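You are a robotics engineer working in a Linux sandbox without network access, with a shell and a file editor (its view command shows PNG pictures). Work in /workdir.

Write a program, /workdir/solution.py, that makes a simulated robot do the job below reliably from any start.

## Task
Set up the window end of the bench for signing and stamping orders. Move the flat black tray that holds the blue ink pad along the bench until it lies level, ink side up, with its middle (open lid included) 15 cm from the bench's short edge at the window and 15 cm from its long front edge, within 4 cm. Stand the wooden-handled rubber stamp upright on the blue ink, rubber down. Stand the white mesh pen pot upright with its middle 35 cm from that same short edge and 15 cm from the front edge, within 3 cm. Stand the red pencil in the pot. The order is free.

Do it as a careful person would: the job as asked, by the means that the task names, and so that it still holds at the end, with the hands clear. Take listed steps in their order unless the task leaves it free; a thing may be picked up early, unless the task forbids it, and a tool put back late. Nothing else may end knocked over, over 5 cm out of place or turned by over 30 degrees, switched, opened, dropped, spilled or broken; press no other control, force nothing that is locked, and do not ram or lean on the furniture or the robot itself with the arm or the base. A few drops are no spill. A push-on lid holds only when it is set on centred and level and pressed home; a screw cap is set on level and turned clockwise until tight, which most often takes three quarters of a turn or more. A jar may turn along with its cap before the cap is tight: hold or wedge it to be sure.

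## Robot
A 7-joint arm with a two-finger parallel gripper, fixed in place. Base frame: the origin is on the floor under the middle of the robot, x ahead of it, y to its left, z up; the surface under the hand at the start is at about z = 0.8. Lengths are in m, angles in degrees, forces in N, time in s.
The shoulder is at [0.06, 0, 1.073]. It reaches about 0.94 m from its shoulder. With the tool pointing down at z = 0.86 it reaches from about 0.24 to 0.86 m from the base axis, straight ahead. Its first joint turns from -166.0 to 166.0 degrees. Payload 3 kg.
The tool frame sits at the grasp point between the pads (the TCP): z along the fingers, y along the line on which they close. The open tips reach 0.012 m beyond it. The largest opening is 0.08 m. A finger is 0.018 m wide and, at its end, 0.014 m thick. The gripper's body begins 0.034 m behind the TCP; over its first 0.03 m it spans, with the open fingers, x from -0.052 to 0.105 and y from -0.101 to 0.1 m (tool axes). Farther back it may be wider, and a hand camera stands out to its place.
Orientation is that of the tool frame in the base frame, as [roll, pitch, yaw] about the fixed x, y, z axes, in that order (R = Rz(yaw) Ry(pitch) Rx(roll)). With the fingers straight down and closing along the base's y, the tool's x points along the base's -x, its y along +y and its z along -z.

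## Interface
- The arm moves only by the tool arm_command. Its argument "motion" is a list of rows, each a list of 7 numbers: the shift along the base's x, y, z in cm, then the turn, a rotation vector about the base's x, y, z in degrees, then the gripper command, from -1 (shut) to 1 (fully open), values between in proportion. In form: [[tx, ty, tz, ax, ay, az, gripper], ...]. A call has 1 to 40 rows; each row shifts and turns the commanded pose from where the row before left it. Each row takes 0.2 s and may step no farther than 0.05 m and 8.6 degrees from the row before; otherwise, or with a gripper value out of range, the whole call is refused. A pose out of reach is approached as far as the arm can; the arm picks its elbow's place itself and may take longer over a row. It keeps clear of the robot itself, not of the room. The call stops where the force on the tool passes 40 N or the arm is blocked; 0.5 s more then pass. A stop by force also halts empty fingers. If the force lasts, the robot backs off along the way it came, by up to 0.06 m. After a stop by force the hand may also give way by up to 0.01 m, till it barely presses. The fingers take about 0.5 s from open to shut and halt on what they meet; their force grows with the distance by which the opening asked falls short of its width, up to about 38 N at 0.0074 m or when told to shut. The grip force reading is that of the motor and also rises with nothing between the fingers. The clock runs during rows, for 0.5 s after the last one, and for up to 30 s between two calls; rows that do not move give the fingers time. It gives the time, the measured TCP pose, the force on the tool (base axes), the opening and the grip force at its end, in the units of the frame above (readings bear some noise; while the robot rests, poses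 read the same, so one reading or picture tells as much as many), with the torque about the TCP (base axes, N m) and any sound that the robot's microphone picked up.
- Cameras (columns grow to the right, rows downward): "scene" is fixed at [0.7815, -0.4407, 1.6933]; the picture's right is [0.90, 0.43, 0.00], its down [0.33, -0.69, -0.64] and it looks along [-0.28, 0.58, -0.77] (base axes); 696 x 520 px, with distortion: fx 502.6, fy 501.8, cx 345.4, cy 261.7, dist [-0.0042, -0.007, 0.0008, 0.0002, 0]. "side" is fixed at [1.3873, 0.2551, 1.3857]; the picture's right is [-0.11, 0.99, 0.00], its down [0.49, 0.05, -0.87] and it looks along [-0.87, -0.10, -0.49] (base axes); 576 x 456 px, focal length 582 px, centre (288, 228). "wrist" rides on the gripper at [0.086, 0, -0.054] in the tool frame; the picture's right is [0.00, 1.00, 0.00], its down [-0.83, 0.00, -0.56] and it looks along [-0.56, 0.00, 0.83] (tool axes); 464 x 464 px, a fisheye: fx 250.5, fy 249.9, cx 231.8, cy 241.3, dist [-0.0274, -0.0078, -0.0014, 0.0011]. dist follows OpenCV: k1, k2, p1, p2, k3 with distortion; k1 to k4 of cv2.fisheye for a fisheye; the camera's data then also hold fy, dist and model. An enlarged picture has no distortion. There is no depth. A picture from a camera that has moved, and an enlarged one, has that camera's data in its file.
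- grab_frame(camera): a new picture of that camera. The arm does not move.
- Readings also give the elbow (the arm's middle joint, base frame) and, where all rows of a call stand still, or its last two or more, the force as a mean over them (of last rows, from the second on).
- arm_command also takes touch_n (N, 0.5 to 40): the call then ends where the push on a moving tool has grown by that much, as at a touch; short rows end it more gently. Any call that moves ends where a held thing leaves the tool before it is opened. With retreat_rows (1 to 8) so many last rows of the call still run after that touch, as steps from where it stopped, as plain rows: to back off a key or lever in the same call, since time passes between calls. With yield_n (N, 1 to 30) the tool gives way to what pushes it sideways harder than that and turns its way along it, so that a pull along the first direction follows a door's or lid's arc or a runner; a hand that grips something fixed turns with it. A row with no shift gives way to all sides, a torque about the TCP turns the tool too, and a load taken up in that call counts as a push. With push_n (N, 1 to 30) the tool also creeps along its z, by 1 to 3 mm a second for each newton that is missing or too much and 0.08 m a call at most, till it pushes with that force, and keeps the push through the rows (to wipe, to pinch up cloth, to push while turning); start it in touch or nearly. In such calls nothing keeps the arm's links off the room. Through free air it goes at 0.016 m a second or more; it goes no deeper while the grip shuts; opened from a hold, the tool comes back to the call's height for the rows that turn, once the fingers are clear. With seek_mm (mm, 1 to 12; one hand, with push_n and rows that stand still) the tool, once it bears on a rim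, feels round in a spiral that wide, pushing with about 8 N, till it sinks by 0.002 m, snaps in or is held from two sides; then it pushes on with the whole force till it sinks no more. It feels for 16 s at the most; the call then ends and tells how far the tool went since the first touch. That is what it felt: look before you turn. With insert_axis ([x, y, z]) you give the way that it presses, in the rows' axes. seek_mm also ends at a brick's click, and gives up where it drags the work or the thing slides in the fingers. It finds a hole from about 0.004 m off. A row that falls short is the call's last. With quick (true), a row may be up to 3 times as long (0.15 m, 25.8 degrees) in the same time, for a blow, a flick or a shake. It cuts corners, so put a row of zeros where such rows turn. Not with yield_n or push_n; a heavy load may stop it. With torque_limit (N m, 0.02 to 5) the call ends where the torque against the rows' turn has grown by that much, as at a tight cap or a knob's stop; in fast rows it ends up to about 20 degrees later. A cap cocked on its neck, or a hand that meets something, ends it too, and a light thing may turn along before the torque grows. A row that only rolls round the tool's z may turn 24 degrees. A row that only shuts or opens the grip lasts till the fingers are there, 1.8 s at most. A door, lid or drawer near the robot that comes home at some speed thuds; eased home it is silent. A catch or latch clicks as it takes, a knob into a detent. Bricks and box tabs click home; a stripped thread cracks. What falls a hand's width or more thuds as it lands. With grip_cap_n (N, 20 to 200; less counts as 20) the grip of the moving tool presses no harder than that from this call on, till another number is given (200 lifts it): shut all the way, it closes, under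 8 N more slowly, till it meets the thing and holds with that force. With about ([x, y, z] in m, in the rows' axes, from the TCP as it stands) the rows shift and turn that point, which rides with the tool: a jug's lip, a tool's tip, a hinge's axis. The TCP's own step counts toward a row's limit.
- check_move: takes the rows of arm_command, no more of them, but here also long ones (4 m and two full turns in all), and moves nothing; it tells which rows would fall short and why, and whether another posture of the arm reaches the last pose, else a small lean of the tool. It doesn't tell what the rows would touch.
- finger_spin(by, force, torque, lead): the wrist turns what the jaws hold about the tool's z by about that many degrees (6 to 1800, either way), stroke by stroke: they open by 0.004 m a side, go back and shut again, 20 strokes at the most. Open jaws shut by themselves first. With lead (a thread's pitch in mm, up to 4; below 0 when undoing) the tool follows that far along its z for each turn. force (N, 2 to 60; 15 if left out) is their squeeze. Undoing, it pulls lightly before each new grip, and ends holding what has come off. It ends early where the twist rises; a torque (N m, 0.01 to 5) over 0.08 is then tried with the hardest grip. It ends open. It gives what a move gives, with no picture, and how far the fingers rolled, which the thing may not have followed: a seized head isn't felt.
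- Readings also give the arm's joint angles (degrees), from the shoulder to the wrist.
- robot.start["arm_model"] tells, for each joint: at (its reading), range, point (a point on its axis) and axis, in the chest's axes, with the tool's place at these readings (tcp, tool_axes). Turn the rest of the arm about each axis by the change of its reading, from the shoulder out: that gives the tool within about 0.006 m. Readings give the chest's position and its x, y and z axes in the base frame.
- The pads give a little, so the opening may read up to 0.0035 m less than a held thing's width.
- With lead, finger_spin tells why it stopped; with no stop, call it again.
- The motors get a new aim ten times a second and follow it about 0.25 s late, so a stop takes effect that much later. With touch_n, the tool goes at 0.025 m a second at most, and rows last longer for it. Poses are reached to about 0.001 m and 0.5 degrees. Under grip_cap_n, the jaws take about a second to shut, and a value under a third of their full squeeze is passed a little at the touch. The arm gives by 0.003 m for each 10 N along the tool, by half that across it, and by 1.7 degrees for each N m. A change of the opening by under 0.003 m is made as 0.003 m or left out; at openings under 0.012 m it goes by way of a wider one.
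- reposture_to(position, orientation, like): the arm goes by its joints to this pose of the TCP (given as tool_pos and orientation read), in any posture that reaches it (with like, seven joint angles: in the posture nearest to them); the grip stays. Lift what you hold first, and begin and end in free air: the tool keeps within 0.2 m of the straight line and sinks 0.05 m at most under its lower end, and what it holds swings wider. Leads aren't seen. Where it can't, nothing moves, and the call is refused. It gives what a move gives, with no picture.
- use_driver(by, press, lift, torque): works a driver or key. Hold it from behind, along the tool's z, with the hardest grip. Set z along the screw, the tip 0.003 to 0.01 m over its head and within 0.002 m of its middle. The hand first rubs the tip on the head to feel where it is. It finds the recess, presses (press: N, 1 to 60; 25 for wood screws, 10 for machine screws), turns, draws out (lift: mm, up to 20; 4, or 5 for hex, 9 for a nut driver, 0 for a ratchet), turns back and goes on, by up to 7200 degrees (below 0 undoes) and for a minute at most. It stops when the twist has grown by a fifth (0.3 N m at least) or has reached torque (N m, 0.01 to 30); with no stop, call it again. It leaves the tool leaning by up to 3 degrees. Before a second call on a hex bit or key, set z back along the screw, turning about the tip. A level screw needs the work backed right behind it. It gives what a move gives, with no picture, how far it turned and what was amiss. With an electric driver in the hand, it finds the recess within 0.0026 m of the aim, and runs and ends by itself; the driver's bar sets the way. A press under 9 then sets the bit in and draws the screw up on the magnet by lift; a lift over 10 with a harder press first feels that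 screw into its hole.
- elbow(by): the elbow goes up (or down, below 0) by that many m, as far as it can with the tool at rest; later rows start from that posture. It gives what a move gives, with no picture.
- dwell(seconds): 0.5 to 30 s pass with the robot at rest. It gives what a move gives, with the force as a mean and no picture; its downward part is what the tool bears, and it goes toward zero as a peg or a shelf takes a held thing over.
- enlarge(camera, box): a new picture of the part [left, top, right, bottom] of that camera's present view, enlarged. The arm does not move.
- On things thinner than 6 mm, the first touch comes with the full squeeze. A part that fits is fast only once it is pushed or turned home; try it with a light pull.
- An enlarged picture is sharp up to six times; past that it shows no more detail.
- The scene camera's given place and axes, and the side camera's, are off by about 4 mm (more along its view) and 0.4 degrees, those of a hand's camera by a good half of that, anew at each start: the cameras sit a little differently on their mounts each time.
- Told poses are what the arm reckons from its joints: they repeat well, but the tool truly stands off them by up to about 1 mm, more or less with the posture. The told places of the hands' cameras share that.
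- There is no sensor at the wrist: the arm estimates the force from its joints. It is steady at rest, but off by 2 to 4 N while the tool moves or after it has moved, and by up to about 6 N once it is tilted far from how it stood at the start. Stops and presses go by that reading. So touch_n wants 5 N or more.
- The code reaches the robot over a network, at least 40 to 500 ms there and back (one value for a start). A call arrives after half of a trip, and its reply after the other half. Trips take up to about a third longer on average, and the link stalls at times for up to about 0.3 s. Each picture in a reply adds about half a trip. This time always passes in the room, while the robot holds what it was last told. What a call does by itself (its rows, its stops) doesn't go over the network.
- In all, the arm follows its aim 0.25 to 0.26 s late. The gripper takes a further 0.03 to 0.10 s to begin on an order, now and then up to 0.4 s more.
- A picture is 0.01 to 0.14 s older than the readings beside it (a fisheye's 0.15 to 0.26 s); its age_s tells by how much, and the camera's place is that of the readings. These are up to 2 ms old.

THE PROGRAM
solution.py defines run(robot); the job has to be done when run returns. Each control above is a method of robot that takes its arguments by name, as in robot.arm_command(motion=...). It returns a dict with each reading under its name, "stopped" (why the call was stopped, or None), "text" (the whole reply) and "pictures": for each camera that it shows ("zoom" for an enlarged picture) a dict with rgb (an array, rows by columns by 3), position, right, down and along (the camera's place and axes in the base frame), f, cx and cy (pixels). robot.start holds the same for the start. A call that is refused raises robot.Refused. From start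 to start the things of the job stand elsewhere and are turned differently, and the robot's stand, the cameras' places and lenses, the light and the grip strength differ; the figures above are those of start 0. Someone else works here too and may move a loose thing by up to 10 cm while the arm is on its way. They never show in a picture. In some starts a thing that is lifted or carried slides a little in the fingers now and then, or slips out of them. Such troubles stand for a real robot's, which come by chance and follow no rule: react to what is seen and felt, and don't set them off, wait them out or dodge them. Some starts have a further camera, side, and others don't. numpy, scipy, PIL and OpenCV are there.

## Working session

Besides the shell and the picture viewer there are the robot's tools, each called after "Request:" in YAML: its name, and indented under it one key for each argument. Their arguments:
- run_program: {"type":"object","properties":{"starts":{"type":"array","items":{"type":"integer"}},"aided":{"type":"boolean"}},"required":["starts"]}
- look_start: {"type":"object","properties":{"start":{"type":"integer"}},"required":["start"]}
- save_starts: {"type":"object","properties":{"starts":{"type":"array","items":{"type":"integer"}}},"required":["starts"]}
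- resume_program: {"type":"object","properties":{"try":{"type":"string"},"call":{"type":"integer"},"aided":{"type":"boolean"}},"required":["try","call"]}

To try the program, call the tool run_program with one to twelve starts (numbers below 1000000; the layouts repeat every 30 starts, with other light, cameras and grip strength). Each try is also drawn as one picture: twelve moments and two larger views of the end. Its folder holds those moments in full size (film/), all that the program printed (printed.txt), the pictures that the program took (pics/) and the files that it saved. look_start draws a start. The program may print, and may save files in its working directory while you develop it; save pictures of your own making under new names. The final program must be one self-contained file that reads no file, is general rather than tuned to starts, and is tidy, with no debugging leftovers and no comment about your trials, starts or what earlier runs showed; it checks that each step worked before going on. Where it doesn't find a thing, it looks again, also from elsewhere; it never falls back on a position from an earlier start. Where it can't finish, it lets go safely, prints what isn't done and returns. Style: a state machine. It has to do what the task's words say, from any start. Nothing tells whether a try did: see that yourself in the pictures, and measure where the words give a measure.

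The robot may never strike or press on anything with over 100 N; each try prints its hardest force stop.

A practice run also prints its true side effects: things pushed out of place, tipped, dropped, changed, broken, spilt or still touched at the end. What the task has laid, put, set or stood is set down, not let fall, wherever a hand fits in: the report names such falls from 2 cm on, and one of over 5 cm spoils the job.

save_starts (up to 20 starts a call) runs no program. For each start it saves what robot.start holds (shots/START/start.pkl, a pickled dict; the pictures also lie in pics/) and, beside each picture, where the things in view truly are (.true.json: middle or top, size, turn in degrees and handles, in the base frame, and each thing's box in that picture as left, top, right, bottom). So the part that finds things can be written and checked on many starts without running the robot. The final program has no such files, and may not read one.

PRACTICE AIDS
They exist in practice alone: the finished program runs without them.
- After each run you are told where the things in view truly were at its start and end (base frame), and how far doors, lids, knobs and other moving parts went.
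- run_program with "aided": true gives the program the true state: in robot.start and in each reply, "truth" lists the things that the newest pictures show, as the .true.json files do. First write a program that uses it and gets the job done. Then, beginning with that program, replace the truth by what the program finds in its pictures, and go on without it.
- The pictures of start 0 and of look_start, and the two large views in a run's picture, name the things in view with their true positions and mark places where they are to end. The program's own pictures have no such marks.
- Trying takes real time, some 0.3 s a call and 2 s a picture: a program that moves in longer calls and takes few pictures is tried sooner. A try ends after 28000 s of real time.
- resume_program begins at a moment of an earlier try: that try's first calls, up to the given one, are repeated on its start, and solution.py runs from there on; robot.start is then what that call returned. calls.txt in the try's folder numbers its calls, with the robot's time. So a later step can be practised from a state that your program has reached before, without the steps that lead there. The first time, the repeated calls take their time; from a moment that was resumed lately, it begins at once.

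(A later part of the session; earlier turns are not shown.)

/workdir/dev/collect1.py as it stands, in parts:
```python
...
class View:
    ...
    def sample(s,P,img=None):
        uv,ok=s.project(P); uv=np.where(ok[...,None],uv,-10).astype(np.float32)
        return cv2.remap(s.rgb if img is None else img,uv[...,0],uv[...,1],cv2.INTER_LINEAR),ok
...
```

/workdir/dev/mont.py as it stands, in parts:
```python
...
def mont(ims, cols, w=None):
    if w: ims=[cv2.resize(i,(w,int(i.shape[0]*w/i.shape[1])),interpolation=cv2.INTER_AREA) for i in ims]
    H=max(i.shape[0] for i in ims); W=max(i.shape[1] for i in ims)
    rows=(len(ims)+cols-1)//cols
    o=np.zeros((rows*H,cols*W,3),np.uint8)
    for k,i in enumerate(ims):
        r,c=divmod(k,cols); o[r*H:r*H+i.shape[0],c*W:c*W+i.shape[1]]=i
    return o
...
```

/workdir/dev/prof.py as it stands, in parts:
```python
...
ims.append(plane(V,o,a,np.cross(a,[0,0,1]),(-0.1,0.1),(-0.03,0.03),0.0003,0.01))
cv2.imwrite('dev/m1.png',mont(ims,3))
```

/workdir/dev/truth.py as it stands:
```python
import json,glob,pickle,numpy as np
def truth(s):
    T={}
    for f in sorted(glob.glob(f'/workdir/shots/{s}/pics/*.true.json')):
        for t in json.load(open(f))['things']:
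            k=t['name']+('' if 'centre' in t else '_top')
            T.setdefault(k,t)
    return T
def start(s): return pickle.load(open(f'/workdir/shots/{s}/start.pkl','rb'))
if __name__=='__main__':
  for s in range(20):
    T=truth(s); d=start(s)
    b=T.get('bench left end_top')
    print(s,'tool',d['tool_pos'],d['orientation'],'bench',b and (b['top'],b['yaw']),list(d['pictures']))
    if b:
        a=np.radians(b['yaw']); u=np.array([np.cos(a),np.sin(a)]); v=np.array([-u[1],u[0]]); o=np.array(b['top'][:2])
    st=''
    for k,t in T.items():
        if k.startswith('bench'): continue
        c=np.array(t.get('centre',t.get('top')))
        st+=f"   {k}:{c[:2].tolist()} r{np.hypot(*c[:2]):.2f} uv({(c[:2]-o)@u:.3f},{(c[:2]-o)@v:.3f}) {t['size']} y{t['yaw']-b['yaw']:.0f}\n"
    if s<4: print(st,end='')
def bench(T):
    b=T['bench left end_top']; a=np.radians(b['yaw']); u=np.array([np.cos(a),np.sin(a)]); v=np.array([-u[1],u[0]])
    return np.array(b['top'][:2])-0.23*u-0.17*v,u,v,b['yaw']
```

Request:
run_program:
  starts: [13,14,15,16,17,18,19,34,41,47,62,68]
  aided: true

```text
start 13: the program ran to its end; ended at 34 s after 28 calls; force stops 0; side effects: none; picture: runs/007_start13/film.png
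truly, at the start (base frame, m): ink pad middle [0.501, 0.275, 0.808], turned 154.0 degrees; bench left end top [0.325, 0.594, 0.8], turned -45.0 degrees; rubber stamp middle [0.46, 0.438, 0.839], turned 174.0 degrees; ink pad top [0.517, 0.308, 0.814], turned 154.0 degrees; pen pot middle [0.702, 0.292, 0.849], turned 132.0 degrees; pencil middle [0.943, 0.013, 0.804], turned 76.0 degrees
truly, at the end (base frame, m): ink pad middle [0.501, 0.275, 0.808], turned 154.0 degrees; bench left end top [0.325, 0.594, 0.8], turned -45.0 degrees; rubber stamp middle [0.46, 0.438, 0.839], turned 174.0 degrees; ink pad top [0.517, 0.308, 0.814], turned 154.0 degrees; pen pot middle [0.702, 0.292, 0.849], turned 132.0 degrees; pencil middle [0.943, 0.013, 0.804], turned 76.0 degrees
truly, parts that move: water mist bottle trigger turns from 0 (shut) to 20 (open) degrees: -0 at the start, -0 to -0 on the way, -0 at the end
go [0.3406 0.1769 1.1888] -> [0.3406, 0.1769, 1.1888] [-180.0, 0.0, -180.0] None [0.2, -0.2, -0.2] [24.8, -41.7, 5.4, 139.0, 3.6, 82.7, 28.4] [] t 0.8

start 14: the program ran to its end; ended at 33 s after 28 calls; force stops 0; side effects: none; picture: runs/007_start14/film.png
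truly, at the start (base frame, m): ink pad middle [0.518, 0.18, 0.808], turned 21.0 degrees; bench left end top [0.325, 0.523, 0.8], turned -45.0 degrees; rubber stamp middle [0.525, 0.457, 0.839], turned 146.0 degrees; ink pad top [0.532, 0.147, 0.814], turned 21.0 degrees; pen pot middle [0.758, 0.047, 0.849], turned -22.0 degrees; pencil middle [0.792, -0.055, 0.804], turned -152.0 degrees; measuring jug middle [0.438, 0.792, 0.872], turned 155.0 degrees
truly, at the end (base frame, m): ink pad middle [0.518, 0.18, 0.808], turned 21.0 degrees; bench left end top [0.325, 0.523, 0.8], turned -45.0 degrees; rubber stamp middle [0.525, 0.457, 0.839], turned 146.0 degrees; ink pad top [0.532, 0.147, 0.814], turned 21.0 degrees; pen pot middle [0.758, 0.047, 0.849], turned -22.0 degrees; pencil middle [0.792, -0.055, 0.804], turned -152.0 degrees
truly, parts that move: water mist bottle trigger turns from 0 (shut) to 20 (open) degrees: -0 at the start, -0 to -0 on the way, -0 at the end
go [0.2954 0.4753 1.14  ] -> [0.2955, 0.4752, 1.1397] [-179.9, 0.0, 180.0] None [-0.1, -0.4, -1.2] [61.5, -5.3, 2.1, 114.5, 0.1, 70.9, 63.6] [] t 0.8

start 15: the program ran to its end; ended at 36 s after 28 calls; force stops 0; side effects: none; picture: runs/007_start15/film.png
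truly, at the start (base frame, m): ink pad middle [0.586, 0.175, 0.808], turned -45.0 degrees; bench left end top [0.36, 0.559, 0.8], turned -45.0 degrees; rubber stamp middle [0.511, 0.41, 0.839], turned -104.0 degrees; ink pad top [0.561, 0.149, 0.814], turned -45.0 degrees; pen pot middle [0.866, 0.017, 0.849], turned 47.0 degrees; pencil middle [0.817, -0.046, 0.804], turned -33.0 degrees
truly, at the end (base frame, m): ink pad middle [0.586, 0.175, 0.808], turned -45.0 degrees; bench left end top [0.36, 0.559, 0.8], turned -45.0 degrees; rubber stamp middle [0.511, 0.41, 0.839], turned -104.0 degrees; ink pad top [0.561, 0.149, 0.814], turned -45.0 degrees; pen pot middle [0.866, 0.017, 0.849], turned 47.0 degrees; pencil middle [0.817, -0.046, 0.804], turned -33.0 degrees
truly, parts that move: water mist bottle trigger turns from 0 (shut) to 20 (open) degrees: -0 at the start, -0 to -0 on the way, -0 at the end
go [0.3844 0.2557 1.1779] -> [0.3845, 0.2555, 1.1779] [179.9, 0.1, 180.0] None [0.1, 0.0, -0.1] [35.5, -26.7, 2.3, 129.9, 1.0, 76.6, 37.3] [] t 0.9

start 16: the program ran to its end; ended at 31 s after 28 calls; force stops 0; side effects: none; picture: runs/007_start16/film.png
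truly, at the start (base frame, m): ink pad middle [0.585, 0.235, 0.808], turned -36.0 degrees; bench left end top [0.325, 0.523, 0.8], turned -45.0 degrees; rubber stamp middle [0.456, 0.544, 0.839], turned -78.0 degrees; ink pad top [0.564, 0.205, 0.814], turned -36.0 degrees; pen pot middle [0.665, 0.124, 0.849], turned 34.0 degrees; pencil middle [0.777, 0.006, 0.804], turned -36.0 degrees
truly, at the end (base frame, m): ink pad middle [0.585, 0.235, 0.808], turned -36.0 degrees; bench left end top [0.325, 0.523, 0.8], turned -45.0 degrees; rubber stamp middle [0.456, 0.544, 0.839], turned -78.0 degrees; ink pad top [0.564, 0.205, 0.814], turned -36.0 degrees; pen pot middle [0.665, 0.124, 0.849], turned 34.0 degrees; pencil middle [0.777, 0.006, 0.804], turned -36.0 degrees; cutting mat middle [0.895, 0.338, 0.801], turned -35.0 degrees
truly, parts that move: water mist bottle trigger turns from 0 (shut) to 20 (open) degrees: -0 at the start, -0 to -0 on the way, -0 at the end
go [0.3491 0.1507 1.1876] -> [0.3491, 0.1507, 1.1875] [-180.0, 0.0, 180.0] None [0.0, 0.0, 0.0] [22.4, -42.7, 3.7, 139.9, 2.5, 82.8, 24.8] [] t 0.8

start 17: the program ran to its end; ended at 30 s after 28 calls; force stops 0; side effects: none; picture: runs/007_start17/film.png
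truly, at the start (base frame, m): ink pad middle [0.616, 0.076, 0.808], turned -53.0 degrees; bench left end top [0.325, 0.523, 0.8], turned -45.0 degrees; rubber stamp middle [0.51, 0.175, 0.839], turned 89.0 degrees; ink pad top [0.587, 0.054, 0.814], turned -53.0 degrees; pen pot middle [0.707, 0.184, 0.849], turned -45.0 degrees; pencil middle [0.914, 0.042, 0.804], turned -50.0 degrees
truly, at the end (base frame, m): ink pad middle [0.616, 0.076, 0.808], turned -53.0 degrees; bench left end top [0.325, 0.523, 0.8], turned -45.0 degrees; rubber stamp middle [0.51, 0.175, 0.839], turned 89.0 degrees; ink pad top [0.587, 0.054, 0.814], turned -53.0 degrees; pen pot middle [0.707, 0.184, 0.849], turned -45.0 degrees; pencil middle [0.914, 0.042, 0.804], turned -50.0 degrees; cutting mat middle [0.895, 0.338, 0.801], turned -35.0 degrees
truly, parts that move: water mist bottle trigger turns from 0 (shut) to 20 (open) degrees: -0 at the start, -0 to -0 on the way, -0 at the end
go [ 0.52   -0.0749  1.2069] -> [0.52, -0.0751, 1.2069] [-179.9, 0.0, 179.9] None [0.1, 0.1, 0.0] [-6.7, -17.2, -2.2, 117.1, -0.8, 80.0, -8.6] [] t 0.8

start 18: the program ran to its end; ended at 34 s after 28 calls; force stops 0; side effects: none; picture: runs/007_start18/film.png
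truly, at the start (base frame, m): ink pad middle [0.45, 0.296, 0.808], turned -3.0 degrees; bench left end top [0.29, 0.559, 0.8], turned -45.0 degrees; rubber stamp middle [0.494, 0.544, 0.839], turned 139.0 degrees; ink pad top [0.449, 0.26, 0.814], turned -3.0 degrees; pen pot middle [0.588, 0.184, 0.849], turned 78.0 degrees; pencil middle [0.689, 0.057, 0.804], turned 98.0 degrees
truly, at the end (base frame, m): ink pad middle [0.45, 0.296, 0.808], turned -3.0 degrees; bench left end top [0.29, 0.559, 0.8], turned -45.0 degrees; rubber stamp middle [0.494, 0.544, 0.839], turned 139.0 degrees; ink pad top [0.449, 0.26, 0.814], turned -3.0 degrees; pen pot middle [0.588, 0.184, 0.849], turned 78.0 degrees; pencil middle [0.689, 0.057, 0.804], turned 98.0 degrees; cutting mat middle [0.86, 0.373, 0.801], turned -35.0 degrees
truly, parts that move: water mist bottle trigger turns from 0 (shut) to 20 (open) degrees: -0 at the start, -0 to -0 on the way, -0 at the end
go [ 0.4097 -0.0505  1.14  ] -> [0.4096, -0.0505, 1.1398] [180.0, 0.0, 179.9] None [0.7, -0.5, 1.1] [-6.9, -37.4, -1.1, 143.6, -0.7, 73.9, -7.5] [] t 0.8

start 19: the program ran to its end; ended at 38 s after 28 calls; force stops 0; side effects: none; picture: runs/007_start19/film.png
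truly, at the start (base frame, m): ink pad middle [0.493, 0.278, 0.808], turned -125.0 degrees; bench left end top [0.29, 0.488, 0.8], turned -45.0 degrees; rubber stamp middle [0.429, 0.446, 0.839], turned -58.0 degrees; ink pad top [0.463, 0.299, 0.814], turned -125.0 degrees; pen pot middle [0.634, -0.021, 0.849], turned 124.0 degrees; pencil middle [0.838, -0.125, 0.804], turned 139.0 degrees
truly, at the end (base frame, m): ink pad middle [0.493, 0.278, 0.808], turned -125.0 degrees; bench left end top [0.29, 0.488, 0.8], turned -45.0 degrees; rubber stamp middle [0.429, 0.446, 0.839], turned -58.0 degrees; ink pad top [0.463, 0.299, 0.814], turned -125.0 degrees; pen pot middle [0.634, -0.021, 0.849], turned 124.0 degrees; pencil middle [0.838, -0.125, 0.804], turned 139.0 degrees
truly, parts that move: water mist bottle trigger turns from 0 (shut) to 20 (open) degrees: -0 at the start, -0 to -0 on the way, -0 at the end
go [0.4237 0.1925 1.2146] -> [0.4238, 0.1925, 1.2146] [-180.0, 0.1, 180.0] None [-0.1, 0.0, 0.0] [24.5, -26.8, 2.7, 124.6, 1.2, 82.1, 26.7] [] t 0.8

start 34: the program ran to its end; ended at 33 s after 28 calls; force stops 0; side effects: none; picture: runs/007_start34/film.png
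truly, at the start (base frame, m): ink pad middle [0.62, -0.248, 0.808], turned 166.0 degrees; bench left end top [0.6, 0.14, 0.8], turned -90.0 degrees; rubber stamp middle [0.805, 0.014, 0.839], turned -73.0 degrees; ink pad top [0.629, -0.213, 0.814], turned 166.0 degrees; pen pot middle [0.5, -0.564, 0.849], turned -27.0 degrees; pencil middle [0.54, -0.451, 0.804], turned -158.0 degrees
truly, at the end (base frame, m): ink pad middle [0.62, -0.248, 0.808], turned 166.0 degrees; bench left end top [0.6, 0.14, 0.8], turned -90.0 degrees; rubber stamp middle [0.805, 0.014, 0.839], turned -73.0 degrees; ink pad top [0.629, -0.213, 0.814], turned 166.0 degrees; pen pot middle [0.5, -0.564, 0.849], turned -27.0 degrees; pencil middle [0.54, -0.451, 0.804], turned -158.0 degrees; cutting mat middle [0.872, -0.394, 0.801], turned -80.0 degrees
truly, parts that move: water mist bottle trigger turns from 0 (shut) to 20 (open) degrees: -0 at the start, -0 to -0 on the way, -0 at the end
go [ 0.4324 -0.1341  1.14  ] -> [0.4323, -0.1342, 1.1401] [-180.0, 0.0, 180.0] None [1.6, 0.6, 0.6] [-18.4, -29.3, -1.2, 137.6, -0.6, 71.7, -19.3] [] t 0.8

start 41: the program ran to its end; ended at 34 s after 28 calls; force stops 0; side effects: none; picture: runs/007_start41/film.png
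truly, at the start (base frame, m): ink pad middle [0.625, 0.15, 0.808], turned 58.0 degrees; bench left end top [0.361, 0.559, 0.8], turned -45.0 degrees; rubber stamp middle [0.468, 0.247, 0.839], turned -120.0 degrees; ink pad top [0.655, 0.132, 0.814], turned 58.0 degrees; pen pot middle [0.765, 0.006, 0.849], turned -149.0 degrees; pencil middle [0.873, 0.059, 0.804], turned 143.0 degrees
truly, at the end (base frame, m): ink pad middle [0.625, 0.15, 0.808], turned 58.0 degrees; bench left end top [0.361, 0.559, 0.8], turned -45.0 degrees; rubber stamp middle [0.468, 0.247, 0.839], turned -120.0 degrees; ink pad top [0.655, 0.132, 0.814], turned 58.0 degrees; pen pot middle [0.765, 0.006, 0.849], turned -149.0 degrees; pencil middle [0.873, 0.059, 0.804], turned 143.0 degrees; cutting mat middle [0.931, 0.373, 0.801], turned -35.0 degrees
truly, parts that move: water mist bottle trigger turns from 0 (shut) to 20 (open) degrees: -0 at the start, -0 to -0 on the way, -0 at the end
go [0.445  0.1684 1.211 ] -> [0.445, 0.1684, 1.2109] [180.0, -0.1, -179.9] None [-0.1, 0.1, -0.1] [19.9, -25.2, 3.0, 123.8, 1.3, 81.4, 22.4] [] t 0.8

start 47: the program ran to its end; ended at 40 s after 28 calls; force stops 0; side effects: none; picture: runs/007_start47/film.png
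truly, at the start (base frame, m): ink pad middle [0.616, 0.076, 0.808], turned -53.0 degrees; bench left end top [0.325, 0.523, 0.8], turned -45.0 degrees; rubber stamp middle [0.51, 0.175, 0.839], turned 89.0 degrees; ink pad top [0.587, 0.054, 0.814], turned -53.0 degrees; pen pot middle [0.707, 0.184, 0.849], turned -45.0 degrees; pencil middle [0.914, 0.042, 0.804], turned -50.0 degrees
truly, at the end (base frame, m): ink pad middle [0.616, 0.076, 0.808], turned -53.0 degrees; bench left end top [0.325, 0.523, 0.8], turned -45.0 degrees; rubber stamp middle [0.51, 0.175, 0.839], turned 89.0 degrees; ink pad top [0.587, 0.054, 0.814], turned -53.0 degrees; pen pot middle [0.707, 0.184, 0.849], turned -45.0 degrees; pencil middle [0.914, 0.042, 0.804], turned -50.0 degrees; cutting mat middle [0.895, 0.338, 0.801], turned -35.0 degrees
truly, parts that move: water mist bottle trigger turns from 0 (shut) to 20 (open) degrees: -0 at the start, -0 to -0 on the way, -0 at the end
go [ 0.4939 -0.1689  1.1548] -> [0.4939, -0.1689, 1.1548] [179.8, 0.2, 179.9] None [-0.1, 0.0, 0.1] [-12.1, -17.2, -8.3, 124.6, -2.3, 72.4, -19.3] [] t 0.9

start 62: the program ran to its end; ended at 35 s after 28 calls; force stops 0; side effects: none; picture: runs/007_start62/film.png
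truly, at the start (base frame, m): ink pad middle [0.521, 0.376, 0.808], turned -51.0 degrees; bench left end top [0.325, 0.594, 0.8], turned -45.0 degrees; rubber stamp middle [0.363, 0.412, 0.839], turned -119.0 degrees; ink pad top [0.493, 0.353, 0.814], turned -51.0 degrees; pen pot middle [0.589, 0.195, 0.849], turned 156.0 degrees; pencil middle [0.911, 0.077, 0.804], turned -121.0 degrees
truly, at the end (base frame, m): ink pad middle [0.521, 0.376, 0.808], turned -51.0 degrees; bench left end top [0.325, 0.594, 0.8], turned -45.0 degrees; rubber stamp middle [0.363, 0.412, 0.839], turned -119.0 degrees; ink pad top [0.493, 0.353, 0.814], turned -51.0 degrees; pen pot middle [0.589, 0.195, 0.849], turned 156.0 degrees; pencil middle [0.911, 0.077, 0.804], turned -121.0 degrees; cutting mat middle [0.895, 0.409, 0.801], turned -35.0 degrees
truly, parts that move: water mist bottle trigger turns from 0 (shut) to 20 (open) degrees: -0 at the start, -0 to -0 on the way, -0 at the end
go [0.2892 0.3863 1.218 ] -> [0.2894, 0.3861, 1.218] [180.0, 0.0, -179.9] None [0.0, 0.1, -0.1] [57.0, -20.1, 1.9, 118.3, 0.6, 81.8, 58.6] [] t 0.8

start 68: the program ran to its end; ended at 34 s after 28 calls; force stops 0; side effects: none; picture: runs/007_start68/film.png
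truly, at the start (base frame, m): ink pad middle [0.439, 0.27, 0.808], turned 131.0 degrees; bench left end top [0.29, 0.559, 0.8], turned -45.0 degrees; rubber stamp middle [0.634, 0.306, 0.839], turned -169.0 degrees; ink pad top [0.466, 0.293, 0.814], turned 131.0 degrees; pen pot middle [0.801, 0.077, 0.849], turned 130.0 degrees; pencil middle [0.865, -0.007, 0.804], turned -127.0 degrees
truly, at the end (base frame, m): ink pad middle [0.439, 0.27, 0.808], turned 131.0 degrees; bench left end top [0.29, 0.559, 0.8], turned -45.0 degrees; rubber stamp middle [0.634, 0.306, 0.839], turned -169.0 degrees; ink pad top [0.466, 0.293, 0.814], turned 131.0 degrees; pen pot middle [0.801, 0.077, 0.849], turned 130.0 degrees; pencil middle [0.865, -0.007, 0.804], turned -127.0 degrees; cutting mat middle [0.86, 0.374, 0.801], turned -35.0 degrees
truly, parts that move: water mist bottle trigger turns from 0 (shut) to 20 (open) degrees: -0 at the start, -0 to -0 on the way, -0 at the end
go [ 0.4239 -0.0401  1.2101] -> [0.4239, -0.0402, 1.2101] [180.0, 0.1, 180.0] None [0.1, 0.1, 0.0] [-1.3, -35.0, -3.8, 131.5, -2.1, 83.4, -4.1] [] t 0.8
```

```bash
cd /workdir; cat > dev/data.py <<'E'
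import sys,glob,pickle,re,numpy as np
sys.path.insert(0,'/workdir/dev')
from truth import truth,bench
def surveys():
    for d in sorted(glob.glob('/workdir/runs/00[567]_start*'),key=lambda d:int(d.split('start')[1])):
        s=int(d.split('start')[1]); yield s,dict(pickle.load(open(d+'/log.pkl','rb'))),truth(s%30)
E
cat > dev/t1.py <<'E'
from data import *; from cam import *; from mont import mont
ims=[]
for s,L,T in surveys():
  for n in ['v3','rubber stamp']:
    V=View(L[n]['pictures']['wrist']); c=np.array(T['rubber stamp']['centre']); c=V.c+(c-V.c)*(V.c[2]-0.8)/(V.c[2]-c[2])
    X,Y=np.meshgrid(np.arange(-0.1,0.1,0.001),np.arange(0.1,-0.1,-0.001))
    i=V.sample(np.stack([c[0]+X,c[1]+Y,0*X+0.8],-1))[0][:,:,::-1].copy(); cv2.putText(i,str(s),(3,15),0,0.5,(0,255,255),1); ims.append(i)
cv2.imwrite('dev/m1.png',mont(ims,10))
E
python3 dev/t1.py
```

```text
(no output)
```

View /workdir/dev/m1.png

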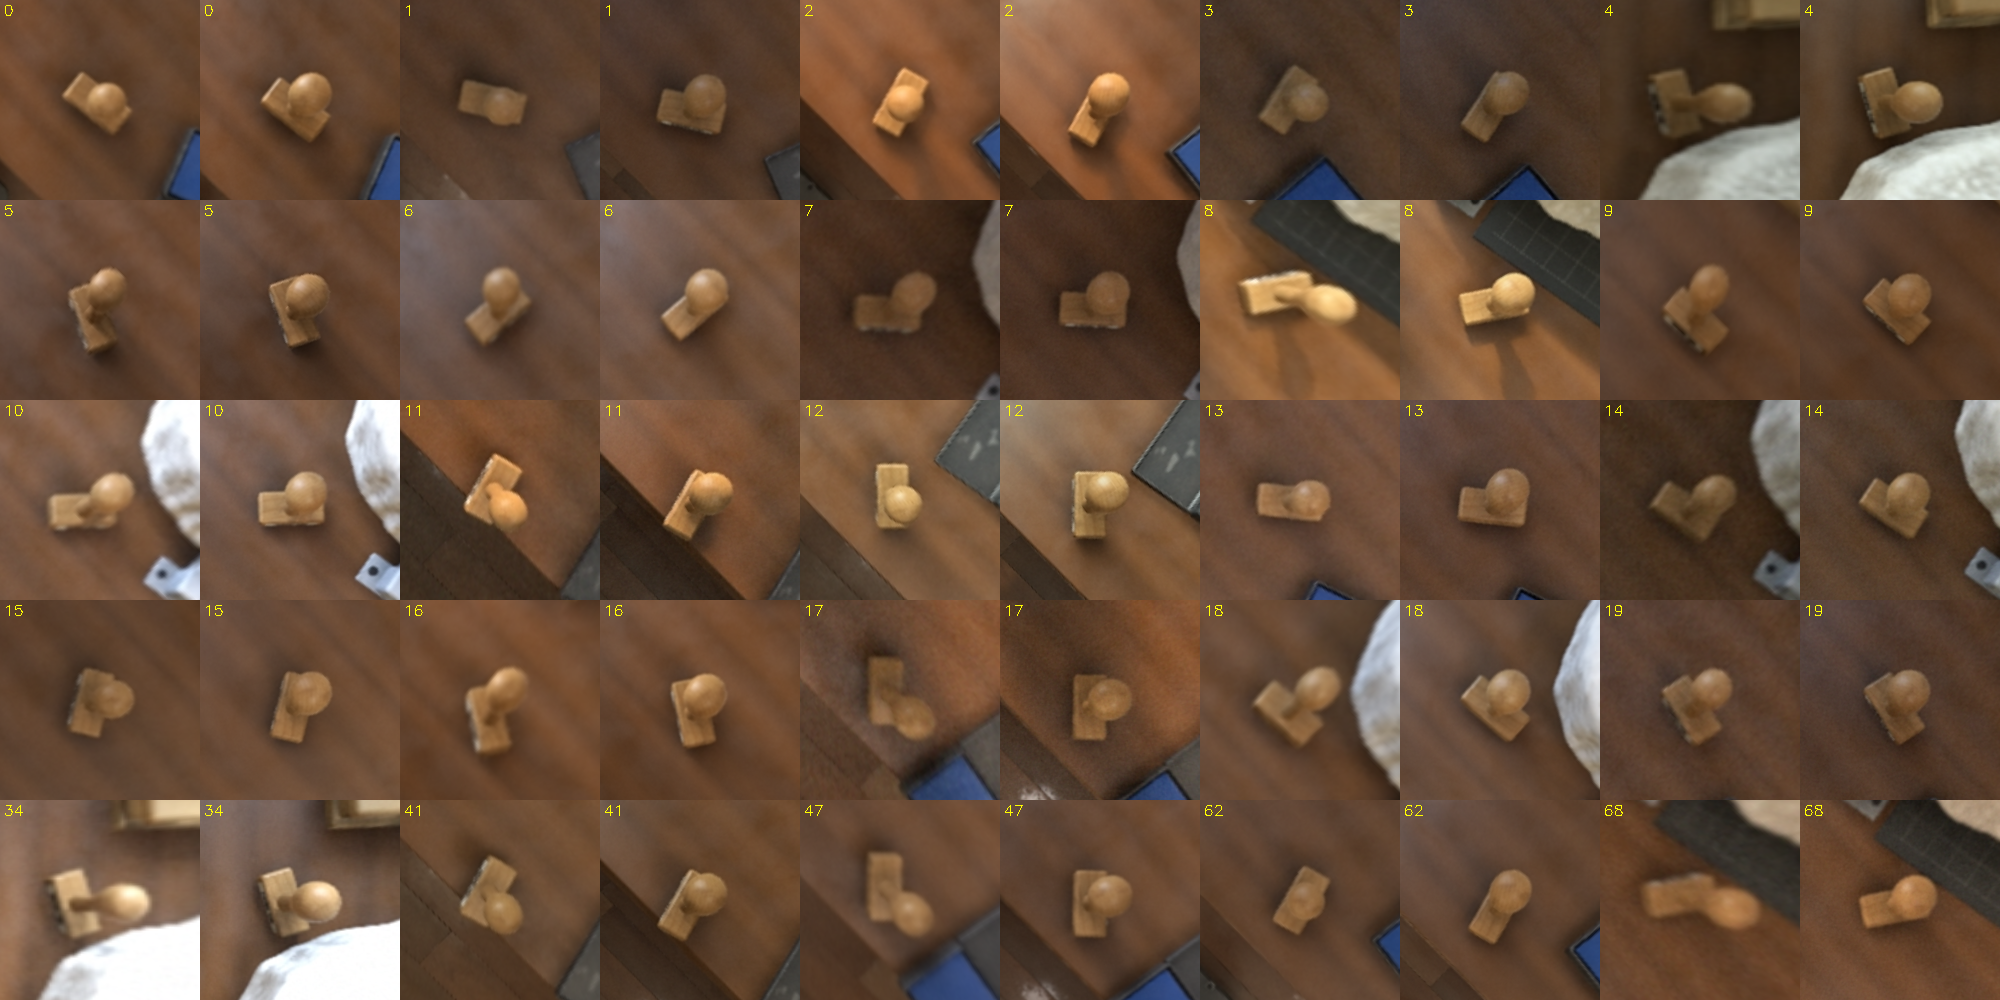

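```bash
cd /workdir; cat > dev/t2.py <<'E'
from data import *; from cam import *
np.set_printoptions(precision=2,suppress=True,linewidth=200)
def col(V,P):
    c,ok=V.sample(np.array(P)[None]); c=c[ok].astype(float); return np.median(c,0) if len(c) else np.full(3,np.nan)
def f(c): return f"{c[1]:3.0f} {np.log((c[0]+4)/(c[1]+4)):5.2f} {np.log((c[1]+4)/(c[2]+4)):5.2f}"
print('    bench          | stamp          | board top      | pot rim        | pencil         | ink            | lid            | hand')
for s,L,T in surveys():
    o,u,v,y=bench(T); B=lambda a,b,z: [*(o+a*u+b*v),z]
    V=View(L['v1']['pictures']['wrist']); a=np.linspace(0,6.28,40)
    st=np.array(T['rubber stamp']['centre']); pot=np.array(T['pen pot']['centre']); pe=np.array(T['pencil']['centre']); py=np.radians(T['pencil']['yaw']); ink=np.array(T['ink pad_top']['top']); pad=np.array(T['ink pad']['centre'])
    print(f'{s:2d} ',' | '.join(f(c) for c in [col(V,[B(a,b,.8) for a in np.linspace(.3,1,15) for b in np.linspace(.03,.25,8)]),
      col(V,[[st[0]+.008*np.cos(t),st[1]+.008*np.sin(t),0.865] for t in a]),
      col(V,[B(a,.37,.925) for a in np.linspace(.5,.7,20)]),
      col(V,[[pot[0]+.0385*np.cos(t),pot[1]+.0385*np.sin(t),0.896] for t in a]),
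      max((col(V,[pe+k*np.array([np.cos(py),np.sin(py),0])+d*np.array([-np.sin(py),np.cos(py),0]) for k in np.linspace(-.05,.05,20)]) for d in np.linspace(-.006,.006,7)),key=lambda c:c[0]/c[1]),
      col(V,[ink+[.015*np.cos(t),.015*np.sin(t),0] for t in a]),col(V,[2*pad-ink+[.02*np.cos(t),.02*np.sin(t),0] for t in a]),np.median(V.rgb[430:450,180:280].reshape(-1,3),0)]))
E
python3 dev/t2.py
```

```text
    bench          | stamp          | board top      | pot rim        | pencil         | ink            | lid            | hand
 0   74  0.35  0.35 |  84  0.34  0.50 | 207  0.03  0.05 | 200  0.01  0.05 |  52  0.95  0.23 |  73 -0.43 -0.52 |  60  0.03  0.05 | 139  0.09  0.20
 1   73  0.32  0.27 |  98  0.30  0.38 | 236 -0.01 -0.03 | 175  0.02 -0.01 |  50  0.93  0.18 |  73 -0.47 -0.60 |  64  0.01 -0.05 | 126  0.07  0.16
 2   82  0.46  0.43 | 136  0.34  0.53 | 232  0.07  0.06 | 172  0.11  0.12 |  49  1.10  0.35 |  78 -0.38 -0.48 |  81  0.06  0.08 | 105  0.14  0.23
 3   68  0.27  0.25 |  80  0.28  0.45 | 189 -0.02 -0.03 | 172  0.02  0.01 |  52  0.73  0.18 |  63 -0.49 -0.60 |  59 -0.02 -0.02 | 132  0.06  0.16
 4   76  0.26  0.30 |  78  0.24  0.45 | 232 -0.04  0.01 | 207 -0.03  0.04 |  53  0.95  0.21 |  76 -0.45 -0.52 |  67 -0.03  0.04 | 156  0.02  0.15
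 5   85  0.34  0.32 |  94  0.33  0.45 | 245  0.02  0.00 | 200  0.05  0.04 |  62  0.92  0.13 |  87 -0.41 -0.55 |  71  0.03  0.03 | 114  0.09  0.17
 6   84  0.33  0.27 |  95  0.30  0.41 | 255 -0.00  0.00 | 216  0.02  0.02 |  62  0.86  0.18 |  83 -0.46 -0.59 |  93 -0.04 -0.09 | 155  0.08  0.19
 7   58  0.38  0.28 |  85  0.36  0.45 | 190  0.03 -0.03 | 166  0.04  0.00 |  48  0.88  0.12 |  53 -0.41 -0.56 |  47  0.08  0.04 | 131  0.06  0.08
 8   91  0.35  0.37 | 142  0.24  0.48 | 232 -0.04 -0.01 | 216  0.00  0.03 |  69  0.88  0.21 |  69 -0.48 -0.55 |  91 -0.01  0.05 | 131  0.04  0.19
 9   66  0.40  0.35 |  94  0.34  0.49 | 217  0.04  0.05 | 158  0.06  0.09 |  38  1.02  0.24 |  65 -0.41 -0.48 |  60  0.06  0.06 | 159  0.10  0.21
10  112  0.30  0.27 | 167  0.25  0.36 | 255  0.00  0.00 | 210  0.05  0.03 |  62  0.91  0.22 | 102 -0.43 -0.55 |  87  0.03  0.01 | 194  0.07  0.16
11   81  0.32  0.26 | 116  0.29  0.51 | 247 -0.00  0.01 | 207 -0.00  0.03 |  40  0.90  0.28 |  75 -0.48 -0.54 |  67  0.01  0.04 | 104  0.05  0.17
12   98  0.28  0.36 | 123  0.27  0.51 | 248 -0.02 -0.02 | 220  0.00  0.04 |  62  0.93  0.19 | 109 -0.45 -0.50 | 128 -0.05  0.02 | 120  0.06  0.18
13   78  0.32  0.26 |  84  0.34  0.49 | 244  0.01 -0.02 | 208  0.01 -0.00 |  46  0.93  0.17 |  70 -0.43 -0.58 |  64  0.06  0.01 | 132  0.08  0.16
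14   66  0.28  0.30 |  97  0.26  0.41 | 190 -0.00  0.04 | 174  0.00  0.00 |  44  0.88  0.21 |  60 -0.48 -0.55 |  54 -0.02  0.04 | 136  0.01  0.16
15   73  0.31  0.31 |  84  0.33  0.49 | 236  0.01 -0.01 | 171  0.03  0.03 |  50  0.92  0.20 |  65 -0.45 -0.53 |  67  0.04  0.06 | 129  0.06  0.14
16   83  0.37  0.37 | 111  0.34  0.45 | 255  0.00  0.00 | 208  0.05  0.09 |  58  0.94  0.28 |  82 -0.37 -0.46 |  74  0.07  0.08 | 147  0.12  0.23
17   80  0.37  0.39 | 114  0.30  0.46 | 220  0.03  0.05 | 163  0.02  0.06 |  41  0.96  0.41 |  72 -0.40 -0.50 |  88  0.07  0.08 | 151  0.06  0.13
18   77  0.33  0.27 | 108  0.30  0.43 | 220  0.00 -0.01 | 166  0.02  0.00 |  52  0.94  0.18 |  73 -0.45 -0.57 |  66 -0.01 -0.04 | 144  0.06  0.15
19   81  0.33  0.25 |  84  0.37  0.54 | 246 -0.00 -0.02 | 192  0.00 -0.04 |  56  0.86  0.21 |  74 -0.42 -0.60 |  72  0.00 -0.04 | 136  0.11  0.19
34  129  0.25  0.19 |  95  0.08  0.18 | 255  0.00  0.00 | 254  0.00  0.00 |  82  0.95  0.11 | 144 -0.47 -0.56 | 117 -0.05 -0.07 | 174  0.07  0.18
41   82  0.33  0.28 | 104  0.30  0.50 | 225  0.00  0.00 | 160  0.07  0.09 |  43  0.93  0.31 |  74 -0.42 -0.53 |  68  0.03  0.06 |  98  0.10  0.24
47   84  0.33  0.25 | 112  0.30  0.45 | 255 -0.00  0.00 | 216  0.03  0.02 |  46  0.92  0.33 |  74 -0.45 -0.58 |  76  0.01  0.01 | 128  0.08  0.16
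62   70  0.33  0.32 |  95  0.32  0.44 | 227  0.00 -0.01 | 162  0.05  0.09 |  45  0.98  0.23 |  62 -0.43 -0.53 |  61  0.02  0.02 | 126  0.09  0.17
68   72  0.39  0.34 | 126  0.34  0.50 | 216  0.07  0.10 | 173  0.10  0.11 |  58  0.80  0.28 |  65 -0.36 -0.48 |  59  0.09  0.08 | 162  0.11  0.17
```

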